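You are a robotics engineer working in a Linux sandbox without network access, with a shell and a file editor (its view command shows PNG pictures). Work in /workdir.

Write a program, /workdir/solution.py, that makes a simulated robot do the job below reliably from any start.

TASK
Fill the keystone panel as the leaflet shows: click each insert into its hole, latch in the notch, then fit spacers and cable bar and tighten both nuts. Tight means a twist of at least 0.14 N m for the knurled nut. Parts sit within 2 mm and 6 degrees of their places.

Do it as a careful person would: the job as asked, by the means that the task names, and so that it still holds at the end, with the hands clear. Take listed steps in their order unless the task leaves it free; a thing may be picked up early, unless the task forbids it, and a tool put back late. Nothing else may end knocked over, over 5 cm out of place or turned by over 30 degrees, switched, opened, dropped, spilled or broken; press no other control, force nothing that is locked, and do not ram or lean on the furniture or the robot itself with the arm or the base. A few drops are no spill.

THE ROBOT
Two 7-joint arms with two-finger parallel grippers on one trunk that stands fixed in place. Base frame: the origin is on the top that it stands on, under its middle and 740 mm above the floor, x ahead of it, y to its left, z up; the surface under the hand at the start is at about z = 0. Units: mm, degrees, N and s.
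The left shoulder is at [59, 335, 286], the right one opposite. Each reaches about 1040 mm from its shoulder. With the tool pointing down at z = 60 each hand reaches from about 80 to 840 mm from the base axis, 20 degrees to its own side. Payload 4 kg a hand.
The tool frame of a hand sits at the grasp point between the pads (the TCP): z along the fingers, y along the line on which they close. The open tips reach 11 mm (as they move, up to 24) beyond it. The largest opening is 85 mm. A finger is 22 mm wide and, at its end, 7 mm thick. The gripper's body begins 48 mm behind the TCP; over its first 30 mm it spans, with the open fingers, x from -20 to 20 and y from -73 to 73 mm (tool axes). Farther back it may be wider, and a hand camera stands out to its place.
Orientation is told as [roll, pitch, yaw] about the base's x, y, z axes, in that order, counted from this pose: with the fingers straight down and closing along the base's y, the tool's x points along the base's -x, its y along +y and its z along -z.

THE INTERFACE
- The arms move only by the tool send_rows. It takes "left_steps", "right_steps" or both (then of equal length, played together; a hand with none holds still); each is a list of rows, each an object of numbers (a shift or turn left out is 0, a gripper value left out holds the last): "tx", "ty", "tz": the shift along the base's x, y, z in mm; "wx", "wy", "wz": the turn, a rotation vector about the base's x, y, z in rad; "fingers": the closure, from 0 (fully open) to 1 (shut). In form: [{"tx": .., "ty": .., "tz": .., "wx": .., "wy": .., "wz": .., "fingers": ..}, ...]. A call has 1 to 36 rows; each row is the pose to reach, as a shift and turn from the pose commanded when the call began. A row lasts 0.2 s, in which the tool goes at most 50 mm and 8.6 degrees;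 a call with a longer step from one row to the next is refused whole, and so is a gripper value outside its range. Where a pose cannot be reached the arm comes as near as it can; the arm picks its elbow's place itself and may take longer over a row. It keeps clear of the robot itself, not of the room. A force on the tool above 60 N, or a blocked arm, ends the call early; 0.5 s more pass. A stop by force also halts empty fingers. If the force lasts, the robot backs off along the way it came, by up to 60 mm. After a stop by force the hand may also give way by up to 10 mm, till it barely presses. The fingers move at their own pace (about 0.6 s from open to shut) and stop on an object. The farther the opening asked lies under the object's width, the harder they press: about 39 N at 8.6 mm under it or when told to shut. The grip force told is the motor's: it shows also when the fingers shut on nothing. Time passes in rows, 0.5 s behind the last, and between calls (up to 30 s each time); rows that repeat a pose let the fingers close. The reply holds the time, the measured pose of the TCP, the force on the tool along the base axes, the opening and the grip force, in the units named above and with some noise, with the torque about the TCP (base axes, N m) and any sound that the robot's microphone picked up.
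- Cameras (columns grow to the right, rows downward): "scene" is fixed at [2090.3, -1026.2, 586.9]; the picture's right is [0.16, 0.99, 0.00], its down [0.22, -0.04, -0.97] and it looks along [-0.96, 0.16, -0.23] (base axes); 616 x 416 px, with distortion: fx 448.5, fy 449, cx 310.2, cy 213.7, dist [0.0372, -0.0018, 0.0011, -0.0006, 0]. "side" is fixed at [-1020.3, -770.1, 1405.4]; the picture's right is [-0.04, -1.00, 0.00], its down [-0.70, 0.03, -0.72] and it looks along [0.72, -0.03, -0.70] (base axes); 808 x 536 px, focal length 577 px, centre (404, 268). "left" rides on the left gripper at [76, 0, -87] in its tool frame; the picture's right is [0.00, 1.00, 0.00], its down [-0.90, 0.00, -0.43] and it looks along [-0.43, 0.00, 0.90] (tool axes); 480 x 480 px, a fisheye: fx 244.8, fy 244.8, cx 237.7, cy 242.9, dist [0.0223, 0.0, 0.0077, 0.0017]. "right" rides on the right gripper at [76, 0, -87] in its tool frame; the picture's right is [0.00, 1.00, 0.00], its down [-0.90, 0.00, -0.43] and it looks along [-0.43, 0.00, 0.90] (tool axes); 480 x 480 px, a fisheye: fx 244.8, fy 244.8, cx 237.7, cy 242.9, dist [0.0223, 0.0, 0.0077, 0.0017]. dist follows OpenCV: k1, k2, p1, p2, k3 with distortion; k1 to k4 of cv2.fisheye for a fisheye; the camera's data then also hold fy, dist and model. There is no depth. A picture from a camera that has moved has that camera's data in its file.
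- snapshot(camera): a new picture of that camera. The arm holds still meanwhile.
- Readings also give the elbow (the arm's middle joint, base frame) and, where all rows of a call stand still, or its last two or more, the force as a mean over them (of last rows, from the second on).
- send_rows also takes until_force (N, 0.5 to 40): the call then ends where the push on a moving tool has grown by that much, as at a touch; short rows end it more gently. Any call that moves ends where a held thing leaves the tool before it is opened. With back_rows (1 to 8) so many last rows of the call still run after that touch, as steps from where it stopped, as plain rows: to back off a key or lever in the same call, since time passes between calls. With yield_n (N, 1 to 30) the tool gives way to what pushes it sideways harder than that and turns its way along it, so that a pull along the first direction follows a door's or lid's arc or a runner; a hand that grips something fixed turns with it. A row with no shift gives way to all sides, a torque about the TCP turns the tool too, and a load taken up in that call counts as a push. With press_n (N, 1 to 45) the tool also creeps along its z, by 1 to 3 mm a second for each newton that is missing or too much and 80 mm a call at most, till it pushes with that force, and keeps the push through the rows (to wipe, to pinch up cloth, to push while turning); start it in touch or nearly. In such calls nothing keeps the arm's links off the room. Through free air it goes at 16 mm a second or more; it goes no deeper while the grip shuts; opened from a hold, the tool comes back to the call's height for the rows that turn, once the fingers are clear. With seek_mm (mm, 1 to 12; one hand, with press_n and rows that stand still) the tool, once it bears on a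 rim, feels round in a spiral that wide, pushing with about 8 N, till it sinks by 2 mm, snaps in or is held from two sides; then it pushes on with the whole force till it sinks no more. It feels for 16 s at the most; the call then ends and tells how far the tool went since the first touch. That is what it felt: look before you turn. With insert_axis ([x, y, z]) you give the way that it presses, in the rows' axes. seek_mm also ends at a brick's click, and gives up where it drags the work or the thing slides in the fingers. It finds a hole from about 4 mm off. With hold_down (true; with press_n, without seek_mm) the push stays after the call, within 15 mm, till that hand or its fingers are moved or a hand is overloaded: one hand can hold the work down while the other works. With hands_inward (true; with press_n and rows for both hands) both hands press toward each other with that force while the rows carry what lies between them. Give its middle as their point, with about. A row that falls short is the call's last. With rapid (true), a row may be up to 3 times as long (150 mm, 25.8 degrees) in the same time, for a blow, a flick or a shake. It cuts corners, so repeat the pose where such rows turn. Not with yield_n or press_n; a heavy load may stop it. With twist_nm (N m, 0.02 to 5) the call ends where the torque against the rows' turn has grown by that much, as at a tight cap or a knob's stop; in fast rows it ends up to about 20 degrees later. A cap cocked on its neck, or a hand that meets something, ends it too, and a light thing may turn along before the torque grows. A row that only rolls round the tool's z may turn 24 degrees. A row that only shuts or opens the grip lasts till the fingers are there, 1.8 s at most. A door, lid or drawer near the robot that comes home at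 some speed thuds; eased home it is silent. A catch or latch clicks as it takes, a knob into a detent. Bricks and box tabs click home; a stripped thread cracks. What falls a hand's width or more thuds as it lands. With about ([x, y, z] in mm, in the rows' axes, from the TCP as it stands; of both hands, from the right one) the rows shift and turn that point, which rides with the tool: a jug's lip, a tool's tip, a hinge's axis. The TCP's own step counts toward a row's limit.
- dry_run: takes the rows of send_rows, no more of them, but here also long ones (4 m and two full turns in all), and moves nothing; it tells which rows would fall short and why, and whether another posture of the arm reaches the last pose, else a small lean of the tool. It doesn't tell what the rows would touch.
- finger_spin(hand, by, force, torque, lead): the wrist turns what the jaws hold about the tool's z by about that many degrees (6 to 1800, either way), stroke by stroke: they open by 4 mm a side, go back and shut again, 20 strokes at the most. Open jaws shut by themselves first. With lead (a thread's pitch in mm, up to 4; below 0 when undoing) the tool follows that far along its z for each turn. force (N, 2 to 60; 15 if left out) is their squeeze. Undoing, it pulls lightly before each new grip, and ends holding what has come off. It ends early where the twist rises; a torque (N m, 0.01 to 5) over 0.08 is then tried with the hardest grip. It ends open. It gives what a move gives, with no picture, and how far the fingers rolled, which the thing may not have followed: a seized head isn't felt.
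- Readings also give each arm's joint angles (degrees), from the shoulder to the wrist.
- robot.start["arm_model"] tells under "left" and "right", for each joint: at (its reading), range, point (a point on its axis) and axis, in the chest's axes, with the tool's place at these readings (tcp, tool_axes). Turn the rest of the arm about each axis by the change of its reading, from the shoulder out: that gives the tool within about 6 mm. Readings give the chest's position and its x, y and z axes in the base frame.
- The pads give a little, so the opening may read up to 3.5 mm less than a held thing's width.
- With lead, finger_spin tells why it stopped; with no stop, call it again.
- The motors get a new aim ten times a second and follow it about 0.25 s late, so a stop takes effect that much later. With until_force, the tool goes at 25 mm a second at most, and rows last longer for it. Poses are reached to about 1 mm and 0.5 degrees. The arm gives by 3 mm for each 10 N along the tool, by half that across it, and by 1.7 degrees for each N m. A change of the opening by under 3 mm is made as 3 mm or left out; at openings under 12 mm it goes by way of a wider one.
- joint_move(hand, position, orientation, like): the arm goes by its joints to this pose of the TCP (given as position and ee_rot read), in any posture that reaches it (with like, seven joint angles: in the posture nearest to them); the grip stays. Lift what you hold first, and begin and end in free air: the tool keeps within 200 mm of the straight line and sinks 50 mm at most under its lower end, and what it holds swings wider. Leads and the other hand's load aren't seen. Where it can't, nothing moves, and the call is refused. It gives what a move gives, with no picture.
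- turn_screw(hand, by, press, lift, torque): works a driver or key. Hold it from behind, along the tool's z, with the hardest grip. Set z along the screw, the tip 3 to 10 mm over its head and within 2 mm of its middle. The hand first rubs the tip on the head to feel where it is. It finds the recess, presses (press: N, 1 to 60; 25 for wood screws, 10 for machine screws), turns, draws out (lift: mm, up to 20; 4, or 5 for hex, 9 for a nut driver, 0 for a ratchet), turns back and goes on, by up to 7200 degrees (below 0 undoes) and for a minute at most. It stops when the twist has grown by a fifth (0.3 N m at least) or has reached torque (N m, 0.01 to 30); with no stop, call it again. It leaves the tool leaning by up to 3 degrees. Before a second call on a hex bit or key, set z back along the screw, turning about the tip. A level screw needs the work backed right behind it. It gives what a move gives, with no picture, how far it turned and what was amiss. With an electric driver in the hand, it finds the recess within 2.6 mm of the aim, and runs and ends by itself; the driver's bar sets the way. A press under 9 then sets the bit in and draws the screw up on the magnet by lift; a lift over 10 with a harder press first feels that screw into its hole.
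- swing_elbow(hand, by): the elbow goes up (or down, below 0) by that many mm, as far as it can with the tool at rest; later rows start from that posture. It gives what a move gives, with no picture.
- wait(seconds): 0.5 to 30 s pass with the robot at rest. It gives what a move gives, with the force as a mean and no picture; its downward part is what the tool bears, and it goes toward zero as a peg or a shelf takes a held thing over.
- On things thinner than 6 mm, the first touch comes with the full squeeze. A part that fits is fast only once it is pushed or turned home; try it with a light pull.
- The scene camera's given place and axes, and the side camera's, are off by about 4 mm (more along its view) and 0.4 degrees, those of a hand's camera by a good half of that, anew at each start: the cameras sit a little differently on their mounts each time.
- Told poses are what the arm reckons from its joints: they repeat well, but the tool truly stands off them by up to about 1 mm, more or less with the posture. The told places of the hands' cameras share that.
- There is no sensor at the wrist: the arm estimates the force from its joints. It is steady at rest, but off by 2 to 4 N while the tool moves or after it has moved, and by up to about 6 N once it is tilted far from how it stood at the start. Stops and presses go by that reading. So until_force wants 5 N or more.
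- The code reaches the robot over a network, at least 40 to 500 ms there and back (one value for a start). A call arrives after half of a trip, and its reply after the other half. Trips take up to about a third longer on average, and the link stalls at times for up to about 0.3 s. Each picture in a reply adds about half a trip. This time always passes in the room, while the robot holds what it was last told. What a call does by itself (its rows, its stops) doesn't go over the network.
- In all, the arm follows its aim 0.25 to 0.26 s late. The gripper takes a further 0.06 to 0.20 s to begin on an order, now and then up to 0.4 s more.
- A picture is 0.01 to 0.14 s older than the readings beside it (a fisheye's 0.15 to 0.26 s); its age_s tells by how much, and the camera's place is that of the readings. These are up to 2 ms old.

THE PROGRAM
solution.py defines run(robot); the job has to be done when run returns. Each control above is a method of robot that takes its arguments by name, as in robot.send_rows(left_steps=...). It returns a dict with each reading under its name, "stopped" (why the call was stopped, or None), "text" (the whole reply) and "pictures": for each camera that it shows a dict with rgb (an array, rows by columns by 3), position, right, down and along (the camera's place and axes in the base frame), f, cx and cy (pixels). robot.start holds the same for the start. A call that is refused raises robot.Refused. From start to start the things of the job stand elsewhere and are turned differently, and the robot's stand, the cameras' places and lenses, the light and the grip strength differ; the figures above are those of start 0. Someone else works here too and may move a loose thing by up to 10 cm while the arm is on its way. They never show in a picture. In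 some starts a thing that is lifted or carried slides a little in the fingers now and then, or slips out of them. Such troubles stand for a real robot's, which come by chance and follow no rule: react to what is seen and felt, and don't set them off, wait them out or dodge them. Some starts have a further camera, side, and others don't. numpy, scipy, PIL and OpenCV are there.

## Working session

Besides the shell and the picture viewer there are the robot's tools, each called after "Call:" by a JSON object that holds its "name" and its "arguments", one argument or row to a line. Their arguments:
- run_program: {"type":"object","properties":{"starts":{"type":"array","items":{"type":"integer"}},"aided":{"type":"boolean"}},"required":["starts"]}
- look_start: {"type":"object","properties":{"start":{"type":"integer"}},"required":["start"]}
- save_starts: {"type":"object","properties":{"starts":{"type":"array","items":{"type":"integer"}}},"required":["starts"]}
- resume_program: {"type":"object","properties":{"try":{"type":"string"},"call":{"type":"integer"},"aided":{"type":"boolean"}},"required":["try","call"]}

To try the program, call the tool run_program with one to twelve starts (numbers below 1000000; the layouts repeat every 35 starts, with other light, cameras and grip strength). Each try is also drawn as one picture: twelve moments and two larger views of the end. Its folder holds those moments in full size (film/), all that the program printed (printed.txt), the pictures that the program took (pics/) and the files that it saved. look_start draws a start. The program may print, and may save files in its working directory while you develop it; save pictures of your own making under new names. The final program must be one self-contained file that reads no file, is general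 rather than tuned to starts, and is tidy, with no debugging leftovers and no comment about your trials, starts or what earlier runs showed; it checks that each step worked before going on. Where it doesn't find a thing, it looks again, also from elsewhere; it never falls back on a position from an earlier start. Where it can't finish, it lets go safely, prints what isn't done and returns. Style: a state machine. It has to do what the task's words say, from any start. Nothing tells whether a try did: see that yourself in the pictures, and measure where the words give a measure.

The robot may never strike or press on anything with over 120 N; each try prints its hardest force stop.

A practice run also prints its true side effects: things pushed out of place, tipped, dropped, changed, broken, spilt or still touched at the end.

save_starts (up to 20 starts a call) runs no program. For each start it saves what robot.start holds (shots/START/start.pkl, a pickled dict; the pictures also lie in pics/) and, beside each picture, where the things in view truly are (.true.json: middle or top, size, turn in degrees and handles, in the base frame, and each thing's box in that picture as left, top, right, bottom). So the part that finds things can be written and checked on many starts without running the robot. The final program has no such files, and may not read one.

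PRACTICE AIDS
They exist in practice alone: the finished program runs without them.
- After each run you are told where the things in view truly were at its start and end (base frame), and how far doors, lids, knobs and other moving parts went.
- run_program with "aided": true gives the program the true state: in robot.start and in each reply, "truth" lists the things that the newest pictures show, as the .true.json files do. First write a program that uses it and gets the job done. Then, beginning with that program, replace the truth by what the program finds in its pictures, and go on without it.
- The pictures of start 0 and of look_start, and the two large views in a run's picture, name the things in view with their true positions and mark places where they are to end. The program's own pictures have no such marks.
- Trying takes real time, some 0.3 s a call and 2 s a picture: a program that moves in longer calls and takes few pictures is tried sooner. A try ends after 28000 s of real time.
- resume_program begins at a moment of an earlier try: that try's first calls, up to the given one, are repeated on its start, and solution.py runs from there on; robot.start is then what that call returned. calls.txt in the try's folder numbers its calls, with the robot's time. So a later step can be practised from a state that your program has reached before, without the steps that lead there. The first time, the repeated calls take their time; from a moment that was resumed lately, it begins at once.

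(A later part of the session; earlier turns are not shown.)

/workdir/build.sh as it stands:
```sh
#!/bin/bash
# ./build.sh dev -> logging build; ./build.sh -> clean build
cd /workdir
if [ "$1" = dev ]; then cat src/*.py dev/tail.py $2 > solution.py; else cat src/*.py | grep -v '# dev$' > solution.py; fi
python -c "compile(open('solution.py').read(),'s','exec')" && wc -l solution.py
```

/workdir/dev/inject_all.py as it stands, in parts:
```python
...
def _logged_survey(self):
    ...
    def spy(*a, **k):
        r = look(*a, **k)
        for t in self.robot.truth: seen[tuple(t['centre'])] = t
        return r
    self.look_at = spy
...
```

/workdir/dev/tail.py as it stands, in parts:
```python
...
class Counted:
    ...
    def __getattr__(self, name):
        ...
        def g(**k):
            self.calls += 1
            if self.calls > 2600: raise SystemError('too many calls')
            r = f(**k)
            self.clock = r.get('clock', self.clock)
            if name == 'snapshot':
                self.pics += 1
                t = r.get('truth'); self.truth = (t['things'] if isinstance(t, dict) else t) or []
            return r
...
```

Call:
{"name": "run_program", "arguments": {
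  "starts": [153,155,157,158,159,160],
  "aided": true
}}

```text
start 153: the program crashed; ended at 66 s after 62 calls; force stops 0; side effects: none; picture: runs/032_start153/film.png
truly, at the start (base frame, mm): bar spacer middle [548.0, -9.0, 34.0], turned 67.0 degrees; bar spacer middle [796.0, -88.0, 20.0], turned 126.0 degrees; cable bar middle [470.0, 36.0, 26.0], turned 0.0 degrees; panel jack middle [745.0, 21.0, 23.0], turned -6.0 degrees; panel jack middle [198.0, -158.0, 10.0], turned -67.0 degrees; panel jack middle [330.0, -26.0, 31.0], turned 12.0 degrees; coax coupler middle [498.0, -26.0, 31.0], turned -5.0 degrees; panel jack middle [253.0, -79.0, 23.0], turned -10.0 degrees; panel jack middle [418.0, -198.0, 9.0], turned -149.0 degrees; panel jack middle [289.0, 33.0, 23.0], turned 42.0 degrees; blanking insert middle [397.0, -52.0, 23.0], turned 145.0 degrees; knurled nut middle [633.0, 10.0, 22.0], turned 14.0 degrees; knurled nut middle [552.0, -174.0, 8.0], turned 131.0 degrees; keystone panel leaflet middle [463.0, 191.0, 133.0], turned -5.0 degrees; keystone panel middle [470.0, -100.0, 41.0], turned 0.0 degrees; panel work board middle [470.0, -38.0, 14.0], turned 0.0 degrees
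truly, at the end (base frame, mm): bar spacer middle [548.0, -9.0, 34.0], turned 67.0 degrees; bar spacer middle [796.0, -88.0, 20.0], turned 126.0 degrees; cable bar middle [470.0, 36.0, 26.0], turned 0.0 degrees; panel jack middle [745.0, 21.0, 23.0], turned -6.0 degrees; panel jack middle [198.0, -158.0, 10.0], turned -67.0 degrees; panel jack middle [330.0, -26.0, 31.0], turned 12.0 degrees; coax coupler middle [498.0, -26.0, 31.0], turned -5.0 degrees; panel jack middle [253.0, -79.0, 23.0], turned -10.0 degrees; panel jack middle [418.0, -198.0, 9.0], turned -149.0 degrees; panel jack middle [289.0, 33.0, 23.0], turned 42.0 degrees; blanking insert middle [397.0, -52.0, 23.0], turned 145.0 degrees; knurled nut middle [633.0, 10.0, 22.0], turned 14.0 degrees; knurled nut middle [552.0, -174.0, 8.0], turned 131.0 degrees; panel work board middle [470.0, -38.0, 14.0], turned 0.0 degrees; keystone panel middle [470.0, -100.0, 41.0], turned 0.0 degrees; grey work t-shirt middle [-183.0, -128.0, 44.0], its own corners (two of the hem, then the upper outer ends) [[-175.0, -222.0, 3.0], [-201.0, -118.0, 2.0], [-54.0, -209.0, 12.0], [-242.0, -197.0, 1.0]], the middle of its top edge [-151.0, -18.0, 5.0], 12% lying open
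Traceback (most recent call last):
  File "solution.py", line 2118, in run
    job.run()
    ~~~~~~~^^
  File "solution.py", line 1613, in run
    state = getattr(self, state.name.lower())()
  File "solution.py", line 2155, in _logged_survey
    log('UNSEEN', [(t['name'], self.panel.inverse(t['centre']).round().tolist(), t['tilt']) for t in seen.values()
                                                                                 ~^^^^^^^^
KeyError: 'tilt'

start 155: the program crashed; ended at 86 s after 64 calls; force stops 0; side effects: none; picture: runs/032_start155/film.png
truly, at the start (base frame, mm): bar spacer middle [745.0, -195.0, 20.0], turned 143.0 degrees; bar spacer middle [650.0, -120.0, 34.0], turned -43.0 degrees; cable bar middle [470.0, 36.0, 26.0], turned 0.0 degrees; panel jack middle [674.0, -45.0, 23.0], turned 54.0 degrees; panel jack middle [381.0, -34.0, 23.0], turned -60.0 degrees; panel jack middle [330.0, -26.0, 31.0], turned 12.0 degrees; coax coupler middle [498.0, -26.0, 31.0], turned -5.0 degrees; panel jack middle [556.0, -174.0, 9.0], turned 67.0 degrees; panel jack middle [285.0, 15.0, 23.0], turned 20.0 degrees; panel jack middle [605.0, -208.0, 9.0], turned 89.0 degrees; blanking insert middle [259.0, -165.0, 9.0], turned -133.0 degrees; knurled nut middle [671.0, 38.0, 22.0], turned -15.0 degrees; knurled nut middle [732.0, 43.0, 22.0], turned -72.0 degrees; keystone panel leaflet middle [478.0, 180.0, 133.0], turned -1.0 degrees; panel work board middle [470.0, -38.0, 14.0], turned 0.0 degrees; keystone panel middle [470.0, -100.0, 41.0], turned 0.0 degrees
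truly, at the end (base frame, mm): bar spacer middle [745.0, -195.0, 20.0], turned 143.0 degrees; bar spacer middle [650.0, -120.0, 34.0], turned -43.0 degrees; cable bar middle [470.0, 36.0, 26.0], turned 0.0 degrees; panel jack middle [674.0, -45.0, 23.0], turned 54.0 degrees; panel jack middle [381.0, -34.0, 23.0], turned -60.0 degrees; panel jack middle [330.0, -26.0, 31.0], turned 12.0 degrees; coax coupler middle [498.0, -26.0, 31.0], turned -5.0 degrees; panel jack middle [556.0, -174.0, 9.0], turned 67.0 degrees; panel jack middle [285.0, 15.0, 23.0], turned 20.0 degrees; panel jack middle [605.0, -208.0, 9.0], turned 89.0 degrees; blanking insert middle [259.0, -165.0, 9.0], turned -133.0 degrees; knurled nut middle [671.0, 38.0, 22.0], turned -15.0 degrees; knurled nut middle [732.0, 43.0, 22.0], turned -72.0 degrees; order board middle [120.0, -70.0, -178.0], turned 0.0 degrees; nozzle tin middle [124.0, -162.0, -159.0], turned 0.0 degrees; panel work board middle [470.0, -38.0, 14.0], turned 0.0 degrees
truly, parts that move: brown shipping carton back bottom flap turns from 90 (shut) to 0 (open) degrees: 0 at the start, 0 to 0 on the way, 0 at the end
Traceback (most recent call last):
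  File "solution.py", line 2118, in run
    job.run()
    ~~~~~~~^^
  File "solution.py", line 1613, in run
    state = getattr(self, state.name.lower())()
  File "solution.py", line 2155, in _logged_survey
    log('UNSEEN', [(t['name'], self.panel.inverse(t['centre']).round().tolist(), t['tilt']) for t in seen.values()
                                                                                 ~^^^^^^^^
KeyError: 'tilt'

start 157: the program crashed; ended at 88 s after 64 calls; force stops 0; side effects: none; picture: runs/032_start157/film.png
truly, at the start (base frame, mm): bar spacer middle [329.0, -152.0, 20.0], turned 15.0 degrees; bar spacer middle [631.0, -174.0, 20.0], turned 154.0 degrees; cable bar middle [470.0, 36.0, 26.0], turned 0.0 degrees; panel jack middle [712.0, -203.0, 9.0], turned -2.0 degrees; panel jack middle [298.0, -190.0, 9.0], turned 135.0 degrees; panel jack middle [330.0, -26.0, 31.0], turned 12.0 degrees; coax coupler middle [498.0, -26.0, 31.0], turned -5.0 degrees; panel jack middle [145.0, -46.0, 9.0], turned -95.0 degrees; panel jack middle [638.0, -76.0, 23.0], turned -165.0 degrees; panel jack middle [726.0, -7.0, 23.0], turned -113.0 degrees; blanking insert middle [294.0, 12.0, 23.0], turned 173.0 degrees; knurled nut middle [807.0, -12.0, 8.0], turned 175.0 degrees; knurled nut middle [669.0, -31.0, 22.0], turned -115.0 degrees; keystone panel leaflet middle [462.0, 186.0, 133.0], turned 3.0 degrees; panel work board middle [470.0, -38.0, 14.0], turned 0.0 degrees; keystone panel middle [470.0, -100.0, 41.0], turned 0.0 degrees
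truly, at the end (base frame, mm): bar spacer middle [329.0, -152.0, 20.0], turned 15.0 degrees; bar spacer middle [631.0, -174.0, 20.0], turned 154.0 degrees; cable bar middle [470.0, 36.0, 26.0], turned 0.0 degrees; panel jack middle [712.0, -203.0, 9.0], turned -2.0 degrees; panel jack middle [298.0, -190.0, 9.0], turned 135.0 degrees; panel jack middle [330.0, -26.0, 31.0], turned 12.0 degrees; coax coupler middle [498.0, -26.0, 31.0], turned -5.0 degrees; panel jack middle [145.0, -46.0, 9.0], turned -95.0 degrees; panel jack middle [638.0, -76.0, 23.0], turned -165.0 degrees; panel jack middle [726.0, -7.0, 23.0], turned -113.0 degrees; blanking insert middle [294.0, 12.0, 23.0], turned 173.0 degrees; knurled nut middle [807.0, -12.0, 8.0], turned 175.0 degrees; knurled nut middle [669.0, -31.0, 22.0], turned -115.0 degrees; panel work board middle [470.0, -38.0, 14.0], turned 0.0 degrees; keystone panel middle [470.0, -100.0, 41.0], turned 0.0 degrees; keystone panel leaflet middle [462.0, 186.0, 133.0], turned 3.0 degrees
Traceback (most recent call last):
  File "solution.py", line 2118, in run
    job.run()
    ~~~~~~~^^
  File "solution.py", line 1613, in run
    state = getattr(self, state.name.lower())()
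  File "solution.py", line 2155, in _logged_survey
    log('UNSEEN', [(t['name'], self.panel.inverse(t['centre']).round().tolist(), t['tilt']) for t in seen.values()
                                                                                 ~^^^^^^^^
KeyError: 'tilt'

start 158: the program crashed; ended at 65 s after 61 calls; force stops 0; side effects: none; picture: runs/032_start158/film.png
truly, at the start (base frame, mm): bar spacer middle [639.0, -161.0, 20.0], turned 159.0 degrees; bar spacer middle [669.0, -158.0, 6.0], turned -2.0 degrees; cable bar middle [470.0, 36.0, 26.0], turned 0.0 degrees; panel jack middle [784.0, -50.0, 9.0], turned -16.0 degrees; panel jack middle [150.0, -64.0, 9.0], turned -2.0 degrees; panel jack middle [330.0, -26.0, 31.0], turned 12.0 degrees; coax coupler middle [498.0, -26.0, 31.0], turned -5.0 degrees; panel jack middle [577.0, -45.0, 23.0], turned 11.0 degrees; panel jack middle [410.0, -160.0, 9.0], turned 3.0 degrees; panel jack middle [287.0, 6.0, 23.0], turned 147.0 degrees; blanking insert middle [161.0, -102.0, 9.0], turned 0.0 degrees; knurled nut middle [583.0, -188.0, 8.0], turned 74.0 degrees; knurled nut middle [645.0, -201.0, 8.0], turned 83.0 degrees; keystone panel leaflet middle [470.0, 170.0, 133.0], turned 0.0 degrees; panel work board middle [470.0, -38.0, 14.0], turned 0.0 degrees; keystone panel middle [470.0, -100.0, 41.0], turned 0.0 degrees
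truly, at the end (base frame, mm): bar spacer middle [639.0, -161.0, 20.0], turned 159.0 degrees; bar spacer middle [669.0, -158.0, 6.0], turned -2.0 degrees; cable bar middle [470.0, 36.0, 26.0], turned 0.0 degrees; panel jack middle [784.0, -50.0, 9.0], turned -16.0 degrees; panel jack middle [150.0, -64.0, 9.0], turned -2.0 degrees; panel jack middle [330.0, -26.0, 31.0], turned 12.0 degrees; coax coupler middle [498.0, -26.0, 31.0], turned -5.0 degrees; panel jack middle [577.0, -45.0, 23.0], turned 11.0 degrees; panel jack middle [410.0, -160.0, 9.0], turned 3.0 degrees; panel jack middle [287.0, 6.0, 23.0], turned 147.0 degrees; blanking insert middle [161.0, -102.0, 9.0], turned 0.0 degrees; knurled nut middle [583.0, -188.0, 8.0], turned 74.0 degrees; knurled nut middle [645.0, -201.0, 8.0], turned 83.0 degrees; panel work board middle [470.0, -38.0, 14.0], turned 0.0 degrees; keystone panel middle [470.0, -100.0, 41.0], turned 0.0 degrees; keystone panel leaflet middle [470.0, 170.0, 133.0], turned 0.0 degrees
Traceback (most recent call last):
  File "solution.py", line 2118, in run
    job.run()
    ~~~~~~~^^
  File "solution.py", line 1613, in run
    state = getattr(self, state.name.lower())()
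  File "solution.py", line 2155, in _logged_survey
    log('UNSEEN', [(t['name'], self.panel.inverse(t['centre']).round().tolist(), t['tilt']) for t in seen.values()
                                                                                 ~^^^^^^^^
KeyError: 'tilt'

start 159: the program crashed; ended at 62 s after 60 calls; force stops 0; side effects: none; picture: runs/032_start159/film.png
truly, at the start (base frame, mm): bar spacer middle [462.0, 4.0, 34.0], turned -69.0 degrees; bar spacer middle [781.0, 37.0, 6.0], turned 90.0 degrees; cable bar middle [470.0, 36.0, 26.0], turned 0.0 degrees; panel jack middle [677.0, 8.0, 23.0], turned -121.0 degrees; panel jack middle [178.0, -181.0, 9.0], turned 135.0 degrees; panel jack middle [330.0, -26.0, 31.0], turned 12.0 degrees; coax coupler middle [498.0, -26.0, 31.0], turned -5.0 degrees; panel jack middle [278.0, -27.0, 23.0], turned -160.0 degrees; panel jack middle [294.0, -156.0, 17.0], turned -161.0 degrees; panel jack middle [273.0, -73.0, 23.0], turned 87.0 degrees; blanking insert middle [189.0, -67.0, 23.0], turned -127.0 degrees; knurled nut middle [739.0, -96.0, 22.0], turned 101.0 degrees; knurled nut middle [748.0, -197.0, 8.0], turned -47.0 degrees; keystone panel leaflet middle [441.0, 199.0, 133.0], turned 3.0 degrees; keystone panel middle [470.0, -100.0, 41.0], turned 0.0 degrees; panel work board middle [470.0, -38.0, 14.0], turned 0.0 degrees
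truly, at the end (base frame, mm): bar spacer middle [462.0, 4.0, 34.0], turned -69.0 degrees; bar spacer middle [781.0, 37.0, 6.0], turned 90.0 degrees; cable bar middle [470.0, 36.0, 26.0], turned 0.0 degrees; panel jack middle [677.0, 8.0, 23.0], turned -121.0 degrees; panel jack middle [178.0, -181.0, 9.0], turned 135.0 degrees; panel jack middle [330.0, -26.0, 31.0], turned 12.0 degrees; coax coupler middle [498.0, -26.0, 31.0], turned -5.0 degrees; panel jack middle [278.0, -27.0, 23.0], turned -160.0 degrees; panel jack middle [294.0, -156.0, 17.0], turned -161.0 degrees; panel jack middle [273.0, -73.0, 23.0], turned 87.0 degrees; blanking insert middle [189.0, -67.0, 23.0], turned -127.0 degrees; knurled nut middle [739.0, -96.0, 22.0], turned 101.0 degrees; knurled nut middle [748.0, -197.0, 8.0], turned -47.0 degrees; keystone panel leaflet middle [441.0, 199.0, 133.0], turned 3.0 degrees; panel work board middle [470.0, -38.0, 14.0], turned 0.0 degrees; keystone panel middle [470.0, -100.0, 41.0], turned 0.0 degrees
Traceback (most recent call last):
  File "solution.py", line 2118, in run
    job.run()
    ~~~~~~~^^
  File "solution.py", line 1613, in run
    state = getattr(self, state.name.lower())()
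  File "solution.py", line 2155, in _logged_survey
    log('UNSEEN', [(t['name'], self.panel.inverse(t['centre']).round().tolist(), t['tilt']) for t in seen.values()
                                                                                 ~^^^^^^^^
KeyError: 'tilt'

start 160: the program crashed; ended at 74 s after 61 calls; force stops 0; side effects: none; picture: runs/032_start160/film.png
truly, at the start (base frame, mm): bar spacer middle [600.0, -182.0, 20.0], turned 77.0 degrees; bar spacer middle [757.0, -98.0, 34.0], turned 56.0 degrees; cable bar middle [470.0, 36.0, 26.0], turned 0.0 degrees; panel jack middle [426.0, -209.0, 9.0], turned -144.0 degrees; panel jack middle [154.0, -28.0, 9.0], turned -130.0 degrees; panel jack middle [330.0, -26.0, 31.0], turned 12.0 degrees; coax coupler middle [498.0, -26.0, 31.0], turned -5.0 degrees; panel jack middle [129.0, -98.0, 9.0], turned 141.0 degrees; panel jack middle [315.0, -92.0, 23.0], turned -57.0 degrees; panel jack middle [703.0, 36.0, 23.0], turned -42.0 degrees; blanking insert middle [204.0, -62.0, 23.0], turned 40.0 degrees; knurled nut middle [815.0, -81.0, 8.0], turned -108.0 degrees; knurled nut middle [678.0, -150.0, 8.0], turned 142.0 degrees; keystone panel leaflet middle [471.0, 189.0, 133.0], turned 3.0 degrees; panel work board middle [470.0, -38.0, 14.0], turned 0.0 degrees; keystone panel middle [470.0, -100.0, 41.0], turned 0.0 degrees
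truly, at the end (base frame, mm): bar spacer middle [600.0, -182.0, 20.0], turned 77.0 degrees; bar spacer middle [757.0, -98.0, 34.0], turned 56.0 degrees; cable bar middle [470.0, 36.0, 26.0], turned 0.0 degrees; panel jack middle [426.0, -209.0, 9.0], turned -144.0 degrees; panel jack middle [154.0, -28.0, 9.0], turned -130.0 degrees; panel jack middle [330.0, -26.0, 31.0], turned 12.0 degrees; coax coupler middle [498.0, -26.0, 31.0], turned -5.0 degrees; panel jack middle [129.0, -98.0, 9.0], turned 141.0 degrees; panel jack middle [315.0, -92.0, 23.0], turned -57.0 degrees; panel jack middle [703.0, 36.0, 23.0], turned -42.0 degrees; blanking insert middle [204.0, -62.0, 23.0], turned 40.0 degrees; knurled nut middle [815.0, -81.0, 8.0], turned -108.0 degrees; knurled nut middle [678.0, -150.0, 8.0], turned 142.0 degrees; panel work board middle [470.0, -38.0, 14.0], turned 0.0 degrees; keystone panel middle [470.0, -100.0, 41.0], turned 0.0 degrees; grey work t-shirt middle [-183.0, -128.0, 44.0], its own corners (two of the hem, then the upper outer ends) [[-175.0, -222.0, 3.0], [-201.0, -118.0, 2.0], [-54.0, -209.0, 12.0], [-242.0, -197.0, 1.0]], the middle of its top edge [-151.0, -18.0, 5.0], 12% lying open
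Traceback (most recent call last):
  File "solution.py", line 2118, in run
    job.run()
    ~~~~~~~^^
  File "solution.py", line 1613, in run
    state = getattr(self, state.name.lower())()
  File "solution.py", line 2155, in _logged_survey
    log('UNSEEN', [(t['name'], self.panel.inverse(t['centre']).round().tolist(), t['tilt']) for t in seen.values()
                                                                                 ~^^^^^^^^
KeyError: 'tilt'
```

```bash
cd /workdir; python - <<'E'
s=open('dev/inject_all.py').read()
s=s.replace("for t in self.robot.truth: seen[tuple(t['centre'])] = t","for t in self.robot.truth:\n            if 'centre' in t and 'tilt' in t and any(w in t['name'] for w in ('jack','coax','blanking','spacer','cable bar','knurled')): seen[tuple(t['centre'])] = t")
open('dev/inject_all.py','w').write(s)
E
./build.sh dev dev/inject_all.py; sed -i 's/if self.calls > 2600/if self.calls > 3800/' solution.py; sed -n '/^def true_one/,/^def sighting/p' solution.py; tail -22 solution.py
```

```text
2158 solution.py
def true_one(job, p):
    ts = [t for t in job.robot.truth or [] if job.part.kind.name.split()[-1] in t['name']]
    if not ts: return ''
    t = min(ts, key=lambda t: np.linalg.norm(t['centre'] - p))
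    return f" err {(p - t['centre']).round(1)} true tilt {t['tilt']} yaw {t['yaw']}"
def sighting_text(job, s):
        self.set_gap(self.gap + 6); self.set_gap(0)
        raise Trouble('injected slip')
    _follow(self, way, room)
Arm.follow = _drop_follow
_survey = Job.survey
def _logged_survey(self):
    seen = {}
    look = self.look_at
    def spy(*a, **k):
        r = look(*a, **k)
        for t in self.robot.truth:
            if 'centre' in t and 'tilt' in t and any(w in t['name'] for w in ('jack','coax','blanking','spacer','cable bar','knurled')): seen[tuple(t['centre'])] = t
        return r
    self.look_at = spy
    try: return _survey(self)
    finally:
        del self.look_at
        fitted = [self.seat_of(p)(p.kind.middle) for p in self.parts if p.fitted]
        known = [p.pose(p.kind.middle) for p in self.parts if p.pose]
        log('UNSEEN', [(t['name'], self.panel.inverse(t['centre']).round().tolist(), t['tilt']) for t in seen.values()
                       if 'keystone' not in t['name'] and 'board' not in t['name'] and not any(np.linalg.norm(m - t['centre']) < 10 for m in known)])
Job.survey = _logged_survey
```

```bash
cd /workdir && ls && cat dev/inject_all.py && cat dev/tail.py && wc -l src/*.py solution.py
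```

```text
build.sh
dev
inj.sh
pics
runs
shots
solution.py
src
start0
summ.py
summ.txt

MOST_MOVES, MOST_SETBACKS, MOST_TROUBLES = 16, 12, 60
_DROPPED = set()
_init = Job.__init__
def _job_init(self, robot):
    _init(self, robot); _JOB[0] = self
Job.__init__ = _job_init
_follow = Arm.follow
def _drop_follow(self, way, room):
    job = _JOB[0]
    if self.load and job.move.outcome == 0 and not job.move.undone and id(job.part) not in _DROPPED and np.linalg.norm((way[-1] - job.move.above_place)[:3]) < 1:
        _DROPPED.add(id(job.part))
        rng = np.random.default_rng(int(self.tool.p.sum() * 100) % 2 ** 31)
        far = np.linalg.norm(way[:, :2] - way[-1, :2], axis=1)
        k = np.flatnonzero(far <= rng.uniform(2, 40))[0]
        _follow(self, way[:k + 1], room)
        log('DROP', job.part.kind.name, 'at', job.panel.inverse((self.tool @ job.move.held)(job.part.kind.middle)).round())
        self.set_gap(self.gap + 6); self.set_gap(0)
        raise Trouble('injected slip')
    _follow(self, way, room)
Arm.follow = _drop_follow
_survey = Job.survey
def _logged_survey(self):
    seen = {}
    look = self.look_at
    def spy(*a, **k):
        r = look(*a, **k)
        for t in self.robot.truth:
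            if 'centre' in t and 'tilt' in t and any(w in t['name'] for w in ('jack','coax','blanking','spacer','cable bar','knurled')): seen[tuple(t['centre'])] = t
        return r
    self.look_at = spy
    try: return _survey(self)
    finally:
        del self.look_at
        fitted = [self.seat_of(p)(p.kind.middle) for p in self.parts if p.fitted]
        known = [p.pose(p.kind.middle) for p in self.parts if p.pose]
        log('UNSEEN', [(t['name'], self.panel.inverse(t['centre']).round().tolist(), t['tilt']) for t in seen.values()
                       if 'keystone' not in t['name'] and 'board' not in t['name'] and not any(np.linalg.norm(m - t['centre']) < 10 for m in known)])
Job.survey = _logged_survey


import time as _time
LEVEL = 1
_LOG = open('log.txt', 'w')
np.set_printoptions(precision=2, suppress=True, linewidth=220)
_JOB = [None]
def log(*a, level=1):
    print('   ', *a, file=_LOG, flush=True)
_print = print
def print(*a, **k):
    if 'file' not in k: _print('!!', *a, file=_LOG, flush=True)
    _print(*a, **k)
class Counted:
    def __init__(self, robot):
        self.robot, self.calls, self.pics, self.truth, self.clock = robot, 0, 0, {}, 0
    def __getattr__(self, name):
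        f = getattr(self.robot, name)
        if name in ('start', 'Refused'): return f
        def g(**k):
            self.calls += 1
            if self.calls > 2600: raise SystemError('too many calls')
            r = f(**k)
            self.clock = r.get('clock', self.clock)
            if name == 'snapshot':
                self.pics += 1
                t = r.get('truth'); self.truth = (t['things'] if isinstance(t, dict) else t) or []
            return r
        return g
def trace(job, state):
    r = job.robot
    print(f"{state.name} {job.part.kind.name if job.part else ''} call {r.calls} pic {r.pics} t {r.clock} cpu {_time.process_time():.0f} {job.arm.side} J{job.arm.reading('joint angles').round().astype(int)}", file=_LOG, flush=True)
def true_one(job, p):
    ts = [t for t in job.robot.truth or [] if job.part.kind.name.split()[-1] in t['name']]
    if not ts: return ''
    t = min(ts, key=lambda t: np.linalg.norm(t['centre'] - p))
    return f" err {(p - t['centre']).round(1)} true tilt {t['tilt']} yaw {t['yaw']}"
def sighting_text(job, s):
    m = s.pose(job.part.kind.middle)
    return f"{job.panel.inverse(m).round(1)} tilt {angle_between(s.pose.R[:, 2], UP):.0f} yaw {s.pose.yaw:.0f} e {s.edges:.2f} f {s.fill:.2f} lead {s.lead:.0f}" + true_one(job, m)
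def move_text(m):
    return f"{m.side} out {m.outcome} pick {m.pick.round()} place {m.place.round()} w {m.width:.0f} o {m.opening:.0f} c {m.cost:.1f}"
def held_text(job, view, pose):
    h, old = view.tool.inverse @ pose, job.move.held
    return f"d {h.p - old.p} rot {np.degrees(Rotation.from_matrix(h.R @ old.R.T).as_rotvec())} e {np.array(edge_support([view], job.part.kind.shape, pose, job.screens(job.part)))}" + true_one(job, pose(job.part.kind.middle))
def run(robot):
    job = Job(Counted(robot))
    job.run()
    _print(f'calls {job.robot.calls} pics {job.robot.pics} t {job.robot.clock} cpu {_time.process_time():.0f}')
   143 src/00_geometry.py
    50 src/10_fixture.py
   171 src/12_shapes.py
   109 src/20_camera.py
    81 src/22_fitting.py
    40 src/24_panel.py
   145 src/26_parts.py
   106 src/28_survey.py
   436 src/40_arm.py
   264 src/50_plan.py
   525 src/60_job.py
  2158 solution.py
  4228 total
```

Call:
{"name": "run_program", "arguments": {
  "starts": [153,155,157,158,159,160],
  "aided": true
}}

```text
start 153: the program ran to its end; ended at 3115 s after 2552 calls; force stops 0; side effects: none; picture: runs/033_start153/film.png
truly, at the start (base frame, mm): bar spacer middle [548.0, -9.0, 34.0], turned 67.0 degrees; bar spacer middle [796.0, -88.0, 20.0], turned 126.0 degrees; cable bar middle [470.0, 36.0, 26.0], turned 0.0 degrees; panel jack middle [745.0, 21.0, 23.0], turned -6.0 degrees; panel jack middle [198.0, -158.0, 10.0], turned -67.0 degrees; panel jack middle [330.0, -26.0, 31.0], turned 12.0 degrees; coax coupler middle [498.0, -26.0, 31.0], turned -5.0 degrees; panel jack middle [253.0, -79.0, 23.0], turned -10.0 degrees; panel jack middle [418.0, -198.0, 9.0], turned -149.0 degrees; panel jack middle [289.0,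 33.0, 23.0], turned 42.0 degrees; blanking insert middle [397.0, -52.0, 23.0], turned 145.0 degrees; knurled nut middle [633.0, 10.0, 22.0], turned 14.0 degrees; knurled nut middle [552.0, -174.0, 8.0], turned 131.0 degrees; keystone panel leaflet middle [463.0, 191.0, 133.0], turned -5.0 degrees; keystone panel middle [470.0, -100.0, 41.0], turned 0.0 degrees; panel work board middle [470.0, -38.0, 14.0], turned 0.0 degrees
truly, at the end (base frame, mm): bar spacer middle [548.0, -9.0, 34.0], turned 67.0 degrees; bar spacer middle [796.0, -88.0, 20.0], turned 126.0 degrees; cable bar middle [470.0, 36.0, 26.0], turned 0.0 degrees; panel jack middle [387.0, -100.0, 32.0], turned 1.0 degrees; panel jack middle [411.0, -100.0, 32.0], turned 0.0 degrees; panel jack middle [435.0, -100.0, 32.0], turned 0.0 degrees; coax coupler middle [478.0, -98.0, 32.0], turned -98.0 degrees; panel jack middle [650.0, -44.0, 31.0], turned 9.0 degrees; panel jack middle [507.0, -100.0, 32.0], turned 0.0 degrees; panel jack middle [531.0, -100.0, 32.0], turned 0.0 degrees; blanking insert middle [555.0, -100.0, 26.0], turned 0.0 degrees; knurled nut middle [633.0, 10.0, 22.0], turned 14.0 degrees; knurled nut middle [552.0, -174.0, 8.0], turned 131.0 degrees; panel work board middle [470.0, -38.0, 14.0], turned 0.0 degrees; keystone panel middle [471.0, -100.0, 41.0], turned 0.0 degrees; grey work t-shirt middle [-183.0, -128.0, 44.0], its own corners (two of the hem, then the upper outer ends) [[-175.0, -222.0, 3.0], [-201.0, -118.0, 2.0], [-54.0, -209.0, 12.0], [-242.0, -197.0, 1.0]], the middle of its top edge [-151.0, -18.0, 5.0], 12% lying open
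ALIGN: injected slip
ALIGN: injected slip
ALIGN: injected slip
ALIGN: injected slip
ALIGN: injected slip
ALIGN: injected slip
PICK: the orange jack has moved
ALIGN: something is in the way of the orange jack
ALIGN: injected slip
ALIGN: injected slip
ALIGN: something is in the way of the orange jack
ALIGN: something is in the way of the orange jack
ALIGN: something is in the way of the orange jack
ALIGN: something is in the way of the orange jack
ALIGN: something is in the way of the orange jack
ALIGN: something is in the way of the orange jack
Not done: coax coupler, orange jack, spacer, spacer, cable bar, nut, nut
calls 2552 pics 625 t 3114.9 cpu 401

start 155: the program ran to its end; ended at 4020 s after 2883 calls; force stops 0; side effects: none; picture: runs/033_start155/film.png
truly, at the start (base frame, mm): bar spacer middle [745.0, -195.0, 20.0], turned 143.0 degrees; bar spacer middle [650.0, -120.0, 34.0], turned -43.0 degrees; cable bar middle [470.0, 36.0, 26.0], turned 0.0 degrees; panel jack middle [674.0, -45.0, 23.0], turned 54.0 degrees; panel jack middle [381.0, -34.0, 23.0], turned -60.0 degrees; panel jack middle [330.0, -26.0, 31.0], turned 12.0 degrees; coax coupler middle [498.0, -26.0, 31.0], turned -5.0 degrees; panel jack middle [556.0, -174.0, 9.0], turned 67.0 degrees; panel jack middle [285.0, 15.0, 23.0], turned 20.0 degrees; panel jack middle [605.0, -208.0, 9.0], turned 89.0 degrees; blanking insert middle [259.0, -165.0, 9.0], turned -133.0 degrees; knurled nut middle [671.0, 38.0, 22.0], turned -15.0 degrees; knurled nut middle [732.0, 43.0, 22.0], turned -72.0 degrees; keystone panel leaflet middle [478.0, 180.0, 133.0], turned -1.0 degrees; panel work board middle [470.0, -38.0, 14.0], turned 0.0 degrees; keystone panel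 middle [470.0, -100.0, 41.0], turned 0.0 degrees
truly, at the end (base frame, mm): bar spacer middle [745.0, -195.0, 20.0], turned 143.0 degrees; bar spacer middle [650.0, -120.0, 34.0], turned -43.0 degrees; cable bar middle [470.0, 36.0, 26.0], turned 0.0 degrees; panel jack middle [387.0, -100.0, 32.0], turned 0.0 degrees; panel jack middle [411.0, -100.0, 32.0], turned 0.0 degrees; panel jack middle [435.0, -100.0, 32.0], turned 0.0 degrees; coax coupler middle [505.0, -97.0, 31.0], turned -172.0 degrees; panel jack middle [483.0, -100.0, 32.0], turned 0.0 degrees; panel jack middle [632.0, -48.0, 31.0], turned 66.0 degrees; panel jack middle [531.0, -100.0, 32.0], turned 0.0 degrees; blanking insert middle [555.0, -100.0, 26.0], turned 0.0 degrees; knurled nut middle [671.0, 38.0, 22.0], turned -15.0 degrees; knurled nut middle [732.0, 43.0, 22.0], turned -71.0 degrees; grey work t-shirt middle [-183.0, -128.0, 44.0], its own corners (two of the hem, then the upper outer ends) [[-175.0, -222.0, 3.0], [-201.0, -118.0, 2.0], [-54.0, -209.0, 12.0], [-242.0, -197.0, 1.0]], the middle of its top edge [-151.0, -18.0, 5.0], 12% lying open; order board middle [120.0, -70.0, -178.0], turned 0.0 degrees; nozzle tin middle [124.0, -162.0, -159.0], turned 0.0 degrees
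truly, parts that move: brown shipping carton back bottom flap turns from 90 (shut) to 0 (open) degrees: 0 at the start, 0 to 0 on the way, 0 at the end; brown shipping carton left bottom flap turns from 90 (shut) to 0 (open) degrees: 0 at the start, 0 to 0 on the way, 0 at the end; brown shipping carton front bottom flap turns from 90 (shut) to 0 (open) degrees: 0 at the start, 0 to 0 on the way, 0 at the end; brown shipping carton right bottom flap turns from 90 (shut) to 0 (open) degrees: -0 at the start, -0 to -0 on the way, -0 at the end
PICK: the green jack has moved
ALIGN: injected slip
ALIGN: injected slip
ALIGN: injected slip
ALIGN: injected slip
ALIGN: injected slip
ALIGN: injected slip
ALIGN: something is in the way of the red jack
ALIGN: something is in the way of the red jack
ALIGN: injected slip
ALIGN: injected slip
ALIGN: something is in the way of the red jack
ALIGN: something is in the way of the red jack
ALIGN: something is in the way of the red jack
ALIGN: something is in the way of the red jack
ALIGN: something is in the way of the red jack
ALIGN: something is in the way of the red jack
ALIGN: something is in the way of the red jack
ALIGN: something is in the way of the red jack
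ALIGN: something is in the way of the red jack
Not done: coax coupler, red jack, spacer, spacer, cable bar, nut, nut
calls 2883 pics 715 t 4019.9 cpu 470

start 157: the program ran to its end; ended at 3512 s after 2357 calls; force stops 0; side effects: none; picture: runs/033_start157/film.png
truly, at the start (base frame, mm): bar spacer middle [329.0, -152.0, 20.0], turned 15.0 degrees; bar spacer middle [631.0, -174.0, 20.0], turned 154.0 degrees; cable bar middle [470.0, 36.0, 26.0], turned 0.0 degrees; panel jack middle [712.0, -203.0, 9.0], turned -2.0 degrees; panel jack middle [298.0, -190.0, 9.0], turned 135.0 degrees; panel jack middle [330.0, -26.0, 31.0], turned 12.0 degrees; coax coupler middle [498.0, -26.0, 31.0], turned -5.0 degrees; panel jack middle [145.0, -46.0, 9.0], turned -95.0 degrees; panel jack middle [638.0, -76.0, 23.0], turned -165.0 degrees; panel jack middle [726.0, -7.0, 23.0], turned -113.0 degrees; blanking insert middle [294.0, 12.0, 23.0], turned 173.0 degrees; knurled nut middle [807.0, -12.0, 8.0], turned 175.0 degrees; knurled nut middle [669.0, -31.0, 22.0], turned -115.0 degrees; keystone panel leaflet middle [462.0, 186.0, 133.0], turned 3.0 degrees; panel work board middle [470.0, -38.0, 14.0], turned 0.0 degrees; keystone panel middle [470.0, -100.0, 41.0], turned 0.0 degrees
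truly, at the end (base frame, mm): bar spacer middle [358.0, -99.0, 36.0], turned 172.0 degrees; bar spacer middle [582.0, -100.0, 36.0], turned 173.0 degrees; cable bar middle [470.0, -99.0, 59.0], turned 0.0 degrees; panel jack middle [386.0, -100.0, 32.0], turned -1.0 degrees; panel jack middle [410.0, -100.0, 32.0], turned -1.0 degrees; panel jack middle [434.0, -100.0, 32.0], turned 0.0 degrees; coax coupler middle [458.0, -100.0, 32.0], turned 0.0 degrees; panel jack middle [482.0, -100.0, 32.0], turned -1.0 degrees; panel jack middle [506.0, -101.0, 32.0], turned -1.0 degrees; panel jack middle [530.0, -100.0, 33.0], turned 0.0 degrees; blanking insert middle [554.0, -101.0, 26.0], turned 0.0 degrees; knurled nut middle [358.0, -99.0, 69.0], turned -136.0 degrees; knurled nut middle [582.0, -101.0, 74.0], turned -176.0 degrees; keystone panel middle [470.0, -100.0, 41.0], turned 0.0 degrees; panel work board middle [470.0, -38.0, 14.0], turned 0.0 degrees; keystone panel leaflet middle [462.0, 186.0, 133.0], turned 3.0 degrees
ALIGN: injected slip
ALIGN: injected slip
ALIGN: injected slip
ALIGN: injected slip
ALIGN: injected slip
ALIGN: injected slip
ALIGN: injected slip
ALIGN: injected slip
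ALIGN: injected slip
ALIGN: injected slip
The spacer may sit askew.
ALIGN: injected slip
ALIGN: injected slip
LOCATE: the nut is not where it was last seen
LOCATE: the nut is not where it was last seen
ALIGN: injected slip
There is no way to take the nut for now.
There is no way to take the nut for now.
There is no way to take the nut for now.
Not done: nut
calls 2357 pics 520 t 3511.6 cpu 237

start 158: the program ran to its end; ended at 3168 s after 2270 calls; force stops 0; side effects: none; picture: runs/033_start158/film.png
truly, at the start (base frame, mm): bar spacer middle [639.0, -161.0, 20.0], turned 159.0 degrees; bar spacer middle [669.0, -158.0, 6.0], turned -2.0 degrees; cable bar middle [470.0, 36.0, 26.0], turned 0.0 degrees; panel jack middle [784.0, -50.0, 9.0], turned -16.0 degrees; panel jack middle [150.0, -64.0, 9.0], turned -2.0 degrees; panel jack middle [330.0, -26.0, 31.0], turned 12.0 degrees; coax coupler middle [498.0, -26.0, 31.0], turned -5.0 degrees; panel jack middle [577.0, -45.0, 23.0], turned 11.0 degrees; panel jack middle [410.0, -160.0, 9.0], turned 3.0 degrees; panel jack middle [287.0, 6.0, 23.0], turned 147.0 degrees; blanking insert middle [161.0, -102.0, 9.0], turned 0.0 degrees; knurled nut middle [583.0, -188.0, 8.0], turned 74.0 degrees; knurled nut middle [645.0, -201.0, 8.0], turned 83.0 degrees; keystone panel leaflet middle [470.0, 170.0, 133.0], turned 0.0 degrees; panel work board middle [470.0, -38.0, 14.0], turned 0.0 degrees; keystone panel middle [470.0, -100.0, 41.0], turned 0.0 degrees
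truly, at the end (base frame, mm): bar spacer middle [358.0, -101.0, 36.0], turned 7.0 degrees; bar spacer middle [582.0, -101.0, 36.0], turned 140.0 degrees; cable bar middle [469.0, -100.0, 59.0], turned 0.0 degrees; panel jack middle [386.0, -100.0, 32.0], turned 0.0 degrees; panel jack middle [410.0, -100.0, 32.0], turned 0.0 degrees; panel jack middle [434.0, -100.0, 33.0], turned 0.0 degrees; coax coupler middle [458.0, -100.0, 32.0], turned -1.0 degrees; panel jack middle [482.0, -100.0, 32.0], turned 0.0 degrees; panel jack middle [506.0, -101.0, 32.0], turned 0.0 degrees; panel jack middle [530.0, -101.0, 32.0], turned 0.0 degrees; blanking insert middle [554.0, -101.0, 26.0], turned 0.0 degrees; knurled nut middle [358.0, -100.0, 69.0], turned 39.0 degrees; knurled nut middle [582.0, -101.0, 69.0], turned -30.0 degrees; panel work board middle [470.0, -38.0, 14.0], turned 0.0 degrees; keystone panel middle [470.0, -100.0, 41.0], turned 0.0 degrees; keystone panel leaflet middle [470.0, 170.0, 133.0], turned 0.0 degrees
ALIGN: injected slip
ALIGN: injected slip
ALIGN: injected slip
ALIGN: injected slip
ALIGN: injected slip
ALIGN: injected slip
ALIGN: injected slip
ALIGN: injected slip
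ALIGN: injected slip
ALIGN: injected slip
ALIGN: injected slip
ALIGN: injected slip
ALIGN: injected slip
The panel is filled and both nuts are tight.
calls 2270 pics 473 t 3167.7 cpu 203

start 159: the program ran to its end; ended at 3358 s after 2434 calls; force stops 0; side effects: none; picture: runs/033_start159/film.png
truly, at the start (base frame, mm): bar spacer middle [462.0, 4.0, 34.0], turned -69.0 degrees; bar spacer middle [781.0, 37.0, 6.0], turned 90.0 degrees; cable bar middle [470.0, 36.0, 26.0], turned 0.0 degrees; panel jack middle [677.0, 8.0, 23.0], turned -121.0 degrees; panel jack middle [178.0, -181.0, 9.0], turned 135.0 degrees; panel jack middle [330.0, -26.0, 31.0], turned 12.0 degrees; coax coupler middle [498.0, -26.0, 31.0], turned -5.0 degrees; panel jack middle [278.0, -27.0, 23.0], turned -160.0 degrees; panel jack middle [294.0, -156.0, 17.0], turned -161.0 degrees; panel jack middle [273.0, -73.0, 23.0], turned 87.0 degrees; blanking insert middle [189.0, -67.0, 23.0], turned -127.0 degrees; knurled nut middle [739.0, -96.0, 22.0], turned 101.0 degrees; knurled nut middle [748.0, -197.0, 8.0], turned -47.0 degrees; keystone panel leaflet middle [441.0, 199.0, 133.0], turned 3.0 degrees; keystone panel middle [470.0, -100.0, 41.0], turned 0.0 degrees; panel work board middle [470.0, -38.0, 14.0], turned 0.0 degrees
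truly, at the end (base frame, mm): bar spacer middle [357.0, -99.0, 36.0], turned 140.0 degrees; bar spacer middle [581.0, -100.0, 36.0], turned 35.0 degrees; cable bar middle [469.0, -99.0, 59.0], turned 0.0 degrees; panel jack middle [386.0, -100.0, 32.0], turned 0.0 degrees; panel jack middle [410.0, -100.0, 32.0], turned 0.0 degrees; panel jack middle [434.0, -100.0, 32.0], turned 0.0 degrees; coax coupler middle [458.0, -100.0, 32.0], turned 0.0 degrees; panel jack middle [482.0, -100.0, 32.0], turned 0.0 degrees; panel jack middle [506.0, -100.0, 32.0], turned 0.0 degrees; panel jack middle [530.0, -100.0, 32.0], turned 0.0 degrees; blanking insert middle [554.0, -100.0, 26.0], turned 0.0 degrees; knurled nut middle [358.0, -99.0, 69.0], turned 8.0 degrees; knurled nut middle [582.0, -100.0, 69.0], turned -13.0 degrees; panel work board middle [470.0, -38.0, 14.0], turned 0.0 degrees; keystone panel middle [470.0, -100.0, 41.0], turned 0.0 degrees; keystone panel leaflet middle [441.0, 199.0, 133.0], turned 3.0 degrees
ALIGN: injected slip
ALIGN: injected slip
ALIGN: injected slip
ALIGN: injected slip
ALIGN: injected slip
ALIGN: injected slip
ALIGN: injected slip
ALIGN: the right arm was stopped: stopped in row 8 (right hand): the held thing left the tool; the commanded pose is now the measured one
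ALIGN: injected slip
ALIGN: injected slip
ALIGN: injected slip
ALIGN: injected slip
PICK: the fingers did not close on the nut as planned
ALIGN: injected slip
LOCATE: the nut is not where it was last seen
PICK: the right arm was stopped as it rose: stopped in row 5 (right hand): the held thing left the tool; the commanded pose is now the measured one
PICK: the right arm was stopped as it rose: stopped in row 4 (right hand): the held thing left the tool; the commanded pose is now the measured one
The panel is filled and both nuts are tight.
calls 2434 pics 529 t 3358.1 cpu 228

start 160: the program ran to its end; ended at 3493 s after 2264 calls; force stops 0; side effects: none; picture: runs/033_start160/film.png
truly, at the start (base frame, mm): bar spacer middle [600.0, -182.0, 20.0], turned 77.0 degrees; bar spacer middle [757.0, -98.0, 34.0], turned 56.0 degrees; cable bar middle [470.0, 36.0, 26.0], turned 0.0 degrees; panel jack middle [426.0, -209.0, 9.0], turned -144.0 degrees; panel jack middle [154.0, -28.0, 9.0], turned -130.0 degrees; panel jack middle [330.0, -26.0, 31.0], turned 12.0 degrees; coax coupler middle [498.0, -26.0, 31.0], turned -5.0 degrees; panel jack middle [129.0, -98.0, 9.0], turned 141.0 degrees; panel jack middle [315.0, -92.0, 23.0], turned -57.0 degrees; panel jack middle [703.0, 36.0, 23.0], turned -42.0 degrees; blanking insert middle [204.0, -62.0, 23.0], turned 40.0 degrees; knurled nut middle [815.0, -81.0, 8.0], turned -108.0 degrees; knurled nut middle [678.0, -150.0, 8.0], turned 142.0 degrees; keystone panel leaflet middle [471.0, 189.0, 133.0], turned 3.0 degrees; panel work board middle [470.0, -38.0, 14.0], turned 0.0 degrees; keystone panel middle [470.0, -100.0, 41.0], turned 0.0 degrees
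truly, at the end (base frame, mm): bar spacer middle [357.0, -99.0, 36.0], turned 80.0 degrees; bar spacer middle [582.0, -101.0, 36.0], turned 74.0 degrees; cable bar middle [469.0, -101.0, 59.0], turned 0.0 degrees; panel jack middle [386.0, -100.0, 32.0], turned 0.0 degrees; panel jack middle [410.0, -100.0, 32.0], turned 0.0 degrees; panel jack middle [434.0, -100.0, 33.0], turned -1.0 degrees; coax coupler middle [458.0, -100.0, 32.0], turned -1.0 degrees; panel jack middle [482.0, -100.0, 32.0], turned 0.0 degrees; panel jack middle [506.0, -100.0, 32.0], turned 0.0 degrees; panel jack middle [530.0, -101.0, 32.0], turned 0.0 degrees; blanking insert middle [554.0, -101.0, 26.0], turned 0.0 degrees; knurled nut middle [582.0, -101.0, 69.0], turned 11.0 degrees; knurled nut middle [358.0, -99.0, 69.0], turned -78.0 degrees; keystone panel middle [470.0, -100.0, 41.0], turned 0.0 degrees; panel work board middle [470.0, -38.0, 14.0], turned 0.0 degrees; keystone panel leaflet middle [471.0, 189.0, 133.0], turned 3.0 degrees
ALIGN: injected slip
ALIGN: injected slip
ALIGN: injected slip
ALIGN: injected slip
ALIGN: injected slip
ALIGN: injected slip
ALIGN: injected slip
ALIGN: injected slip
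ALIGN: injected slip
ALIGN: injected slip
ALIGN: injected slip
ALIGN: injected slip
ALIGN: injected slip
The panel is filled and both nuts are tight.
calls 2264 pics 474 t 3492.6 cpu 198
```

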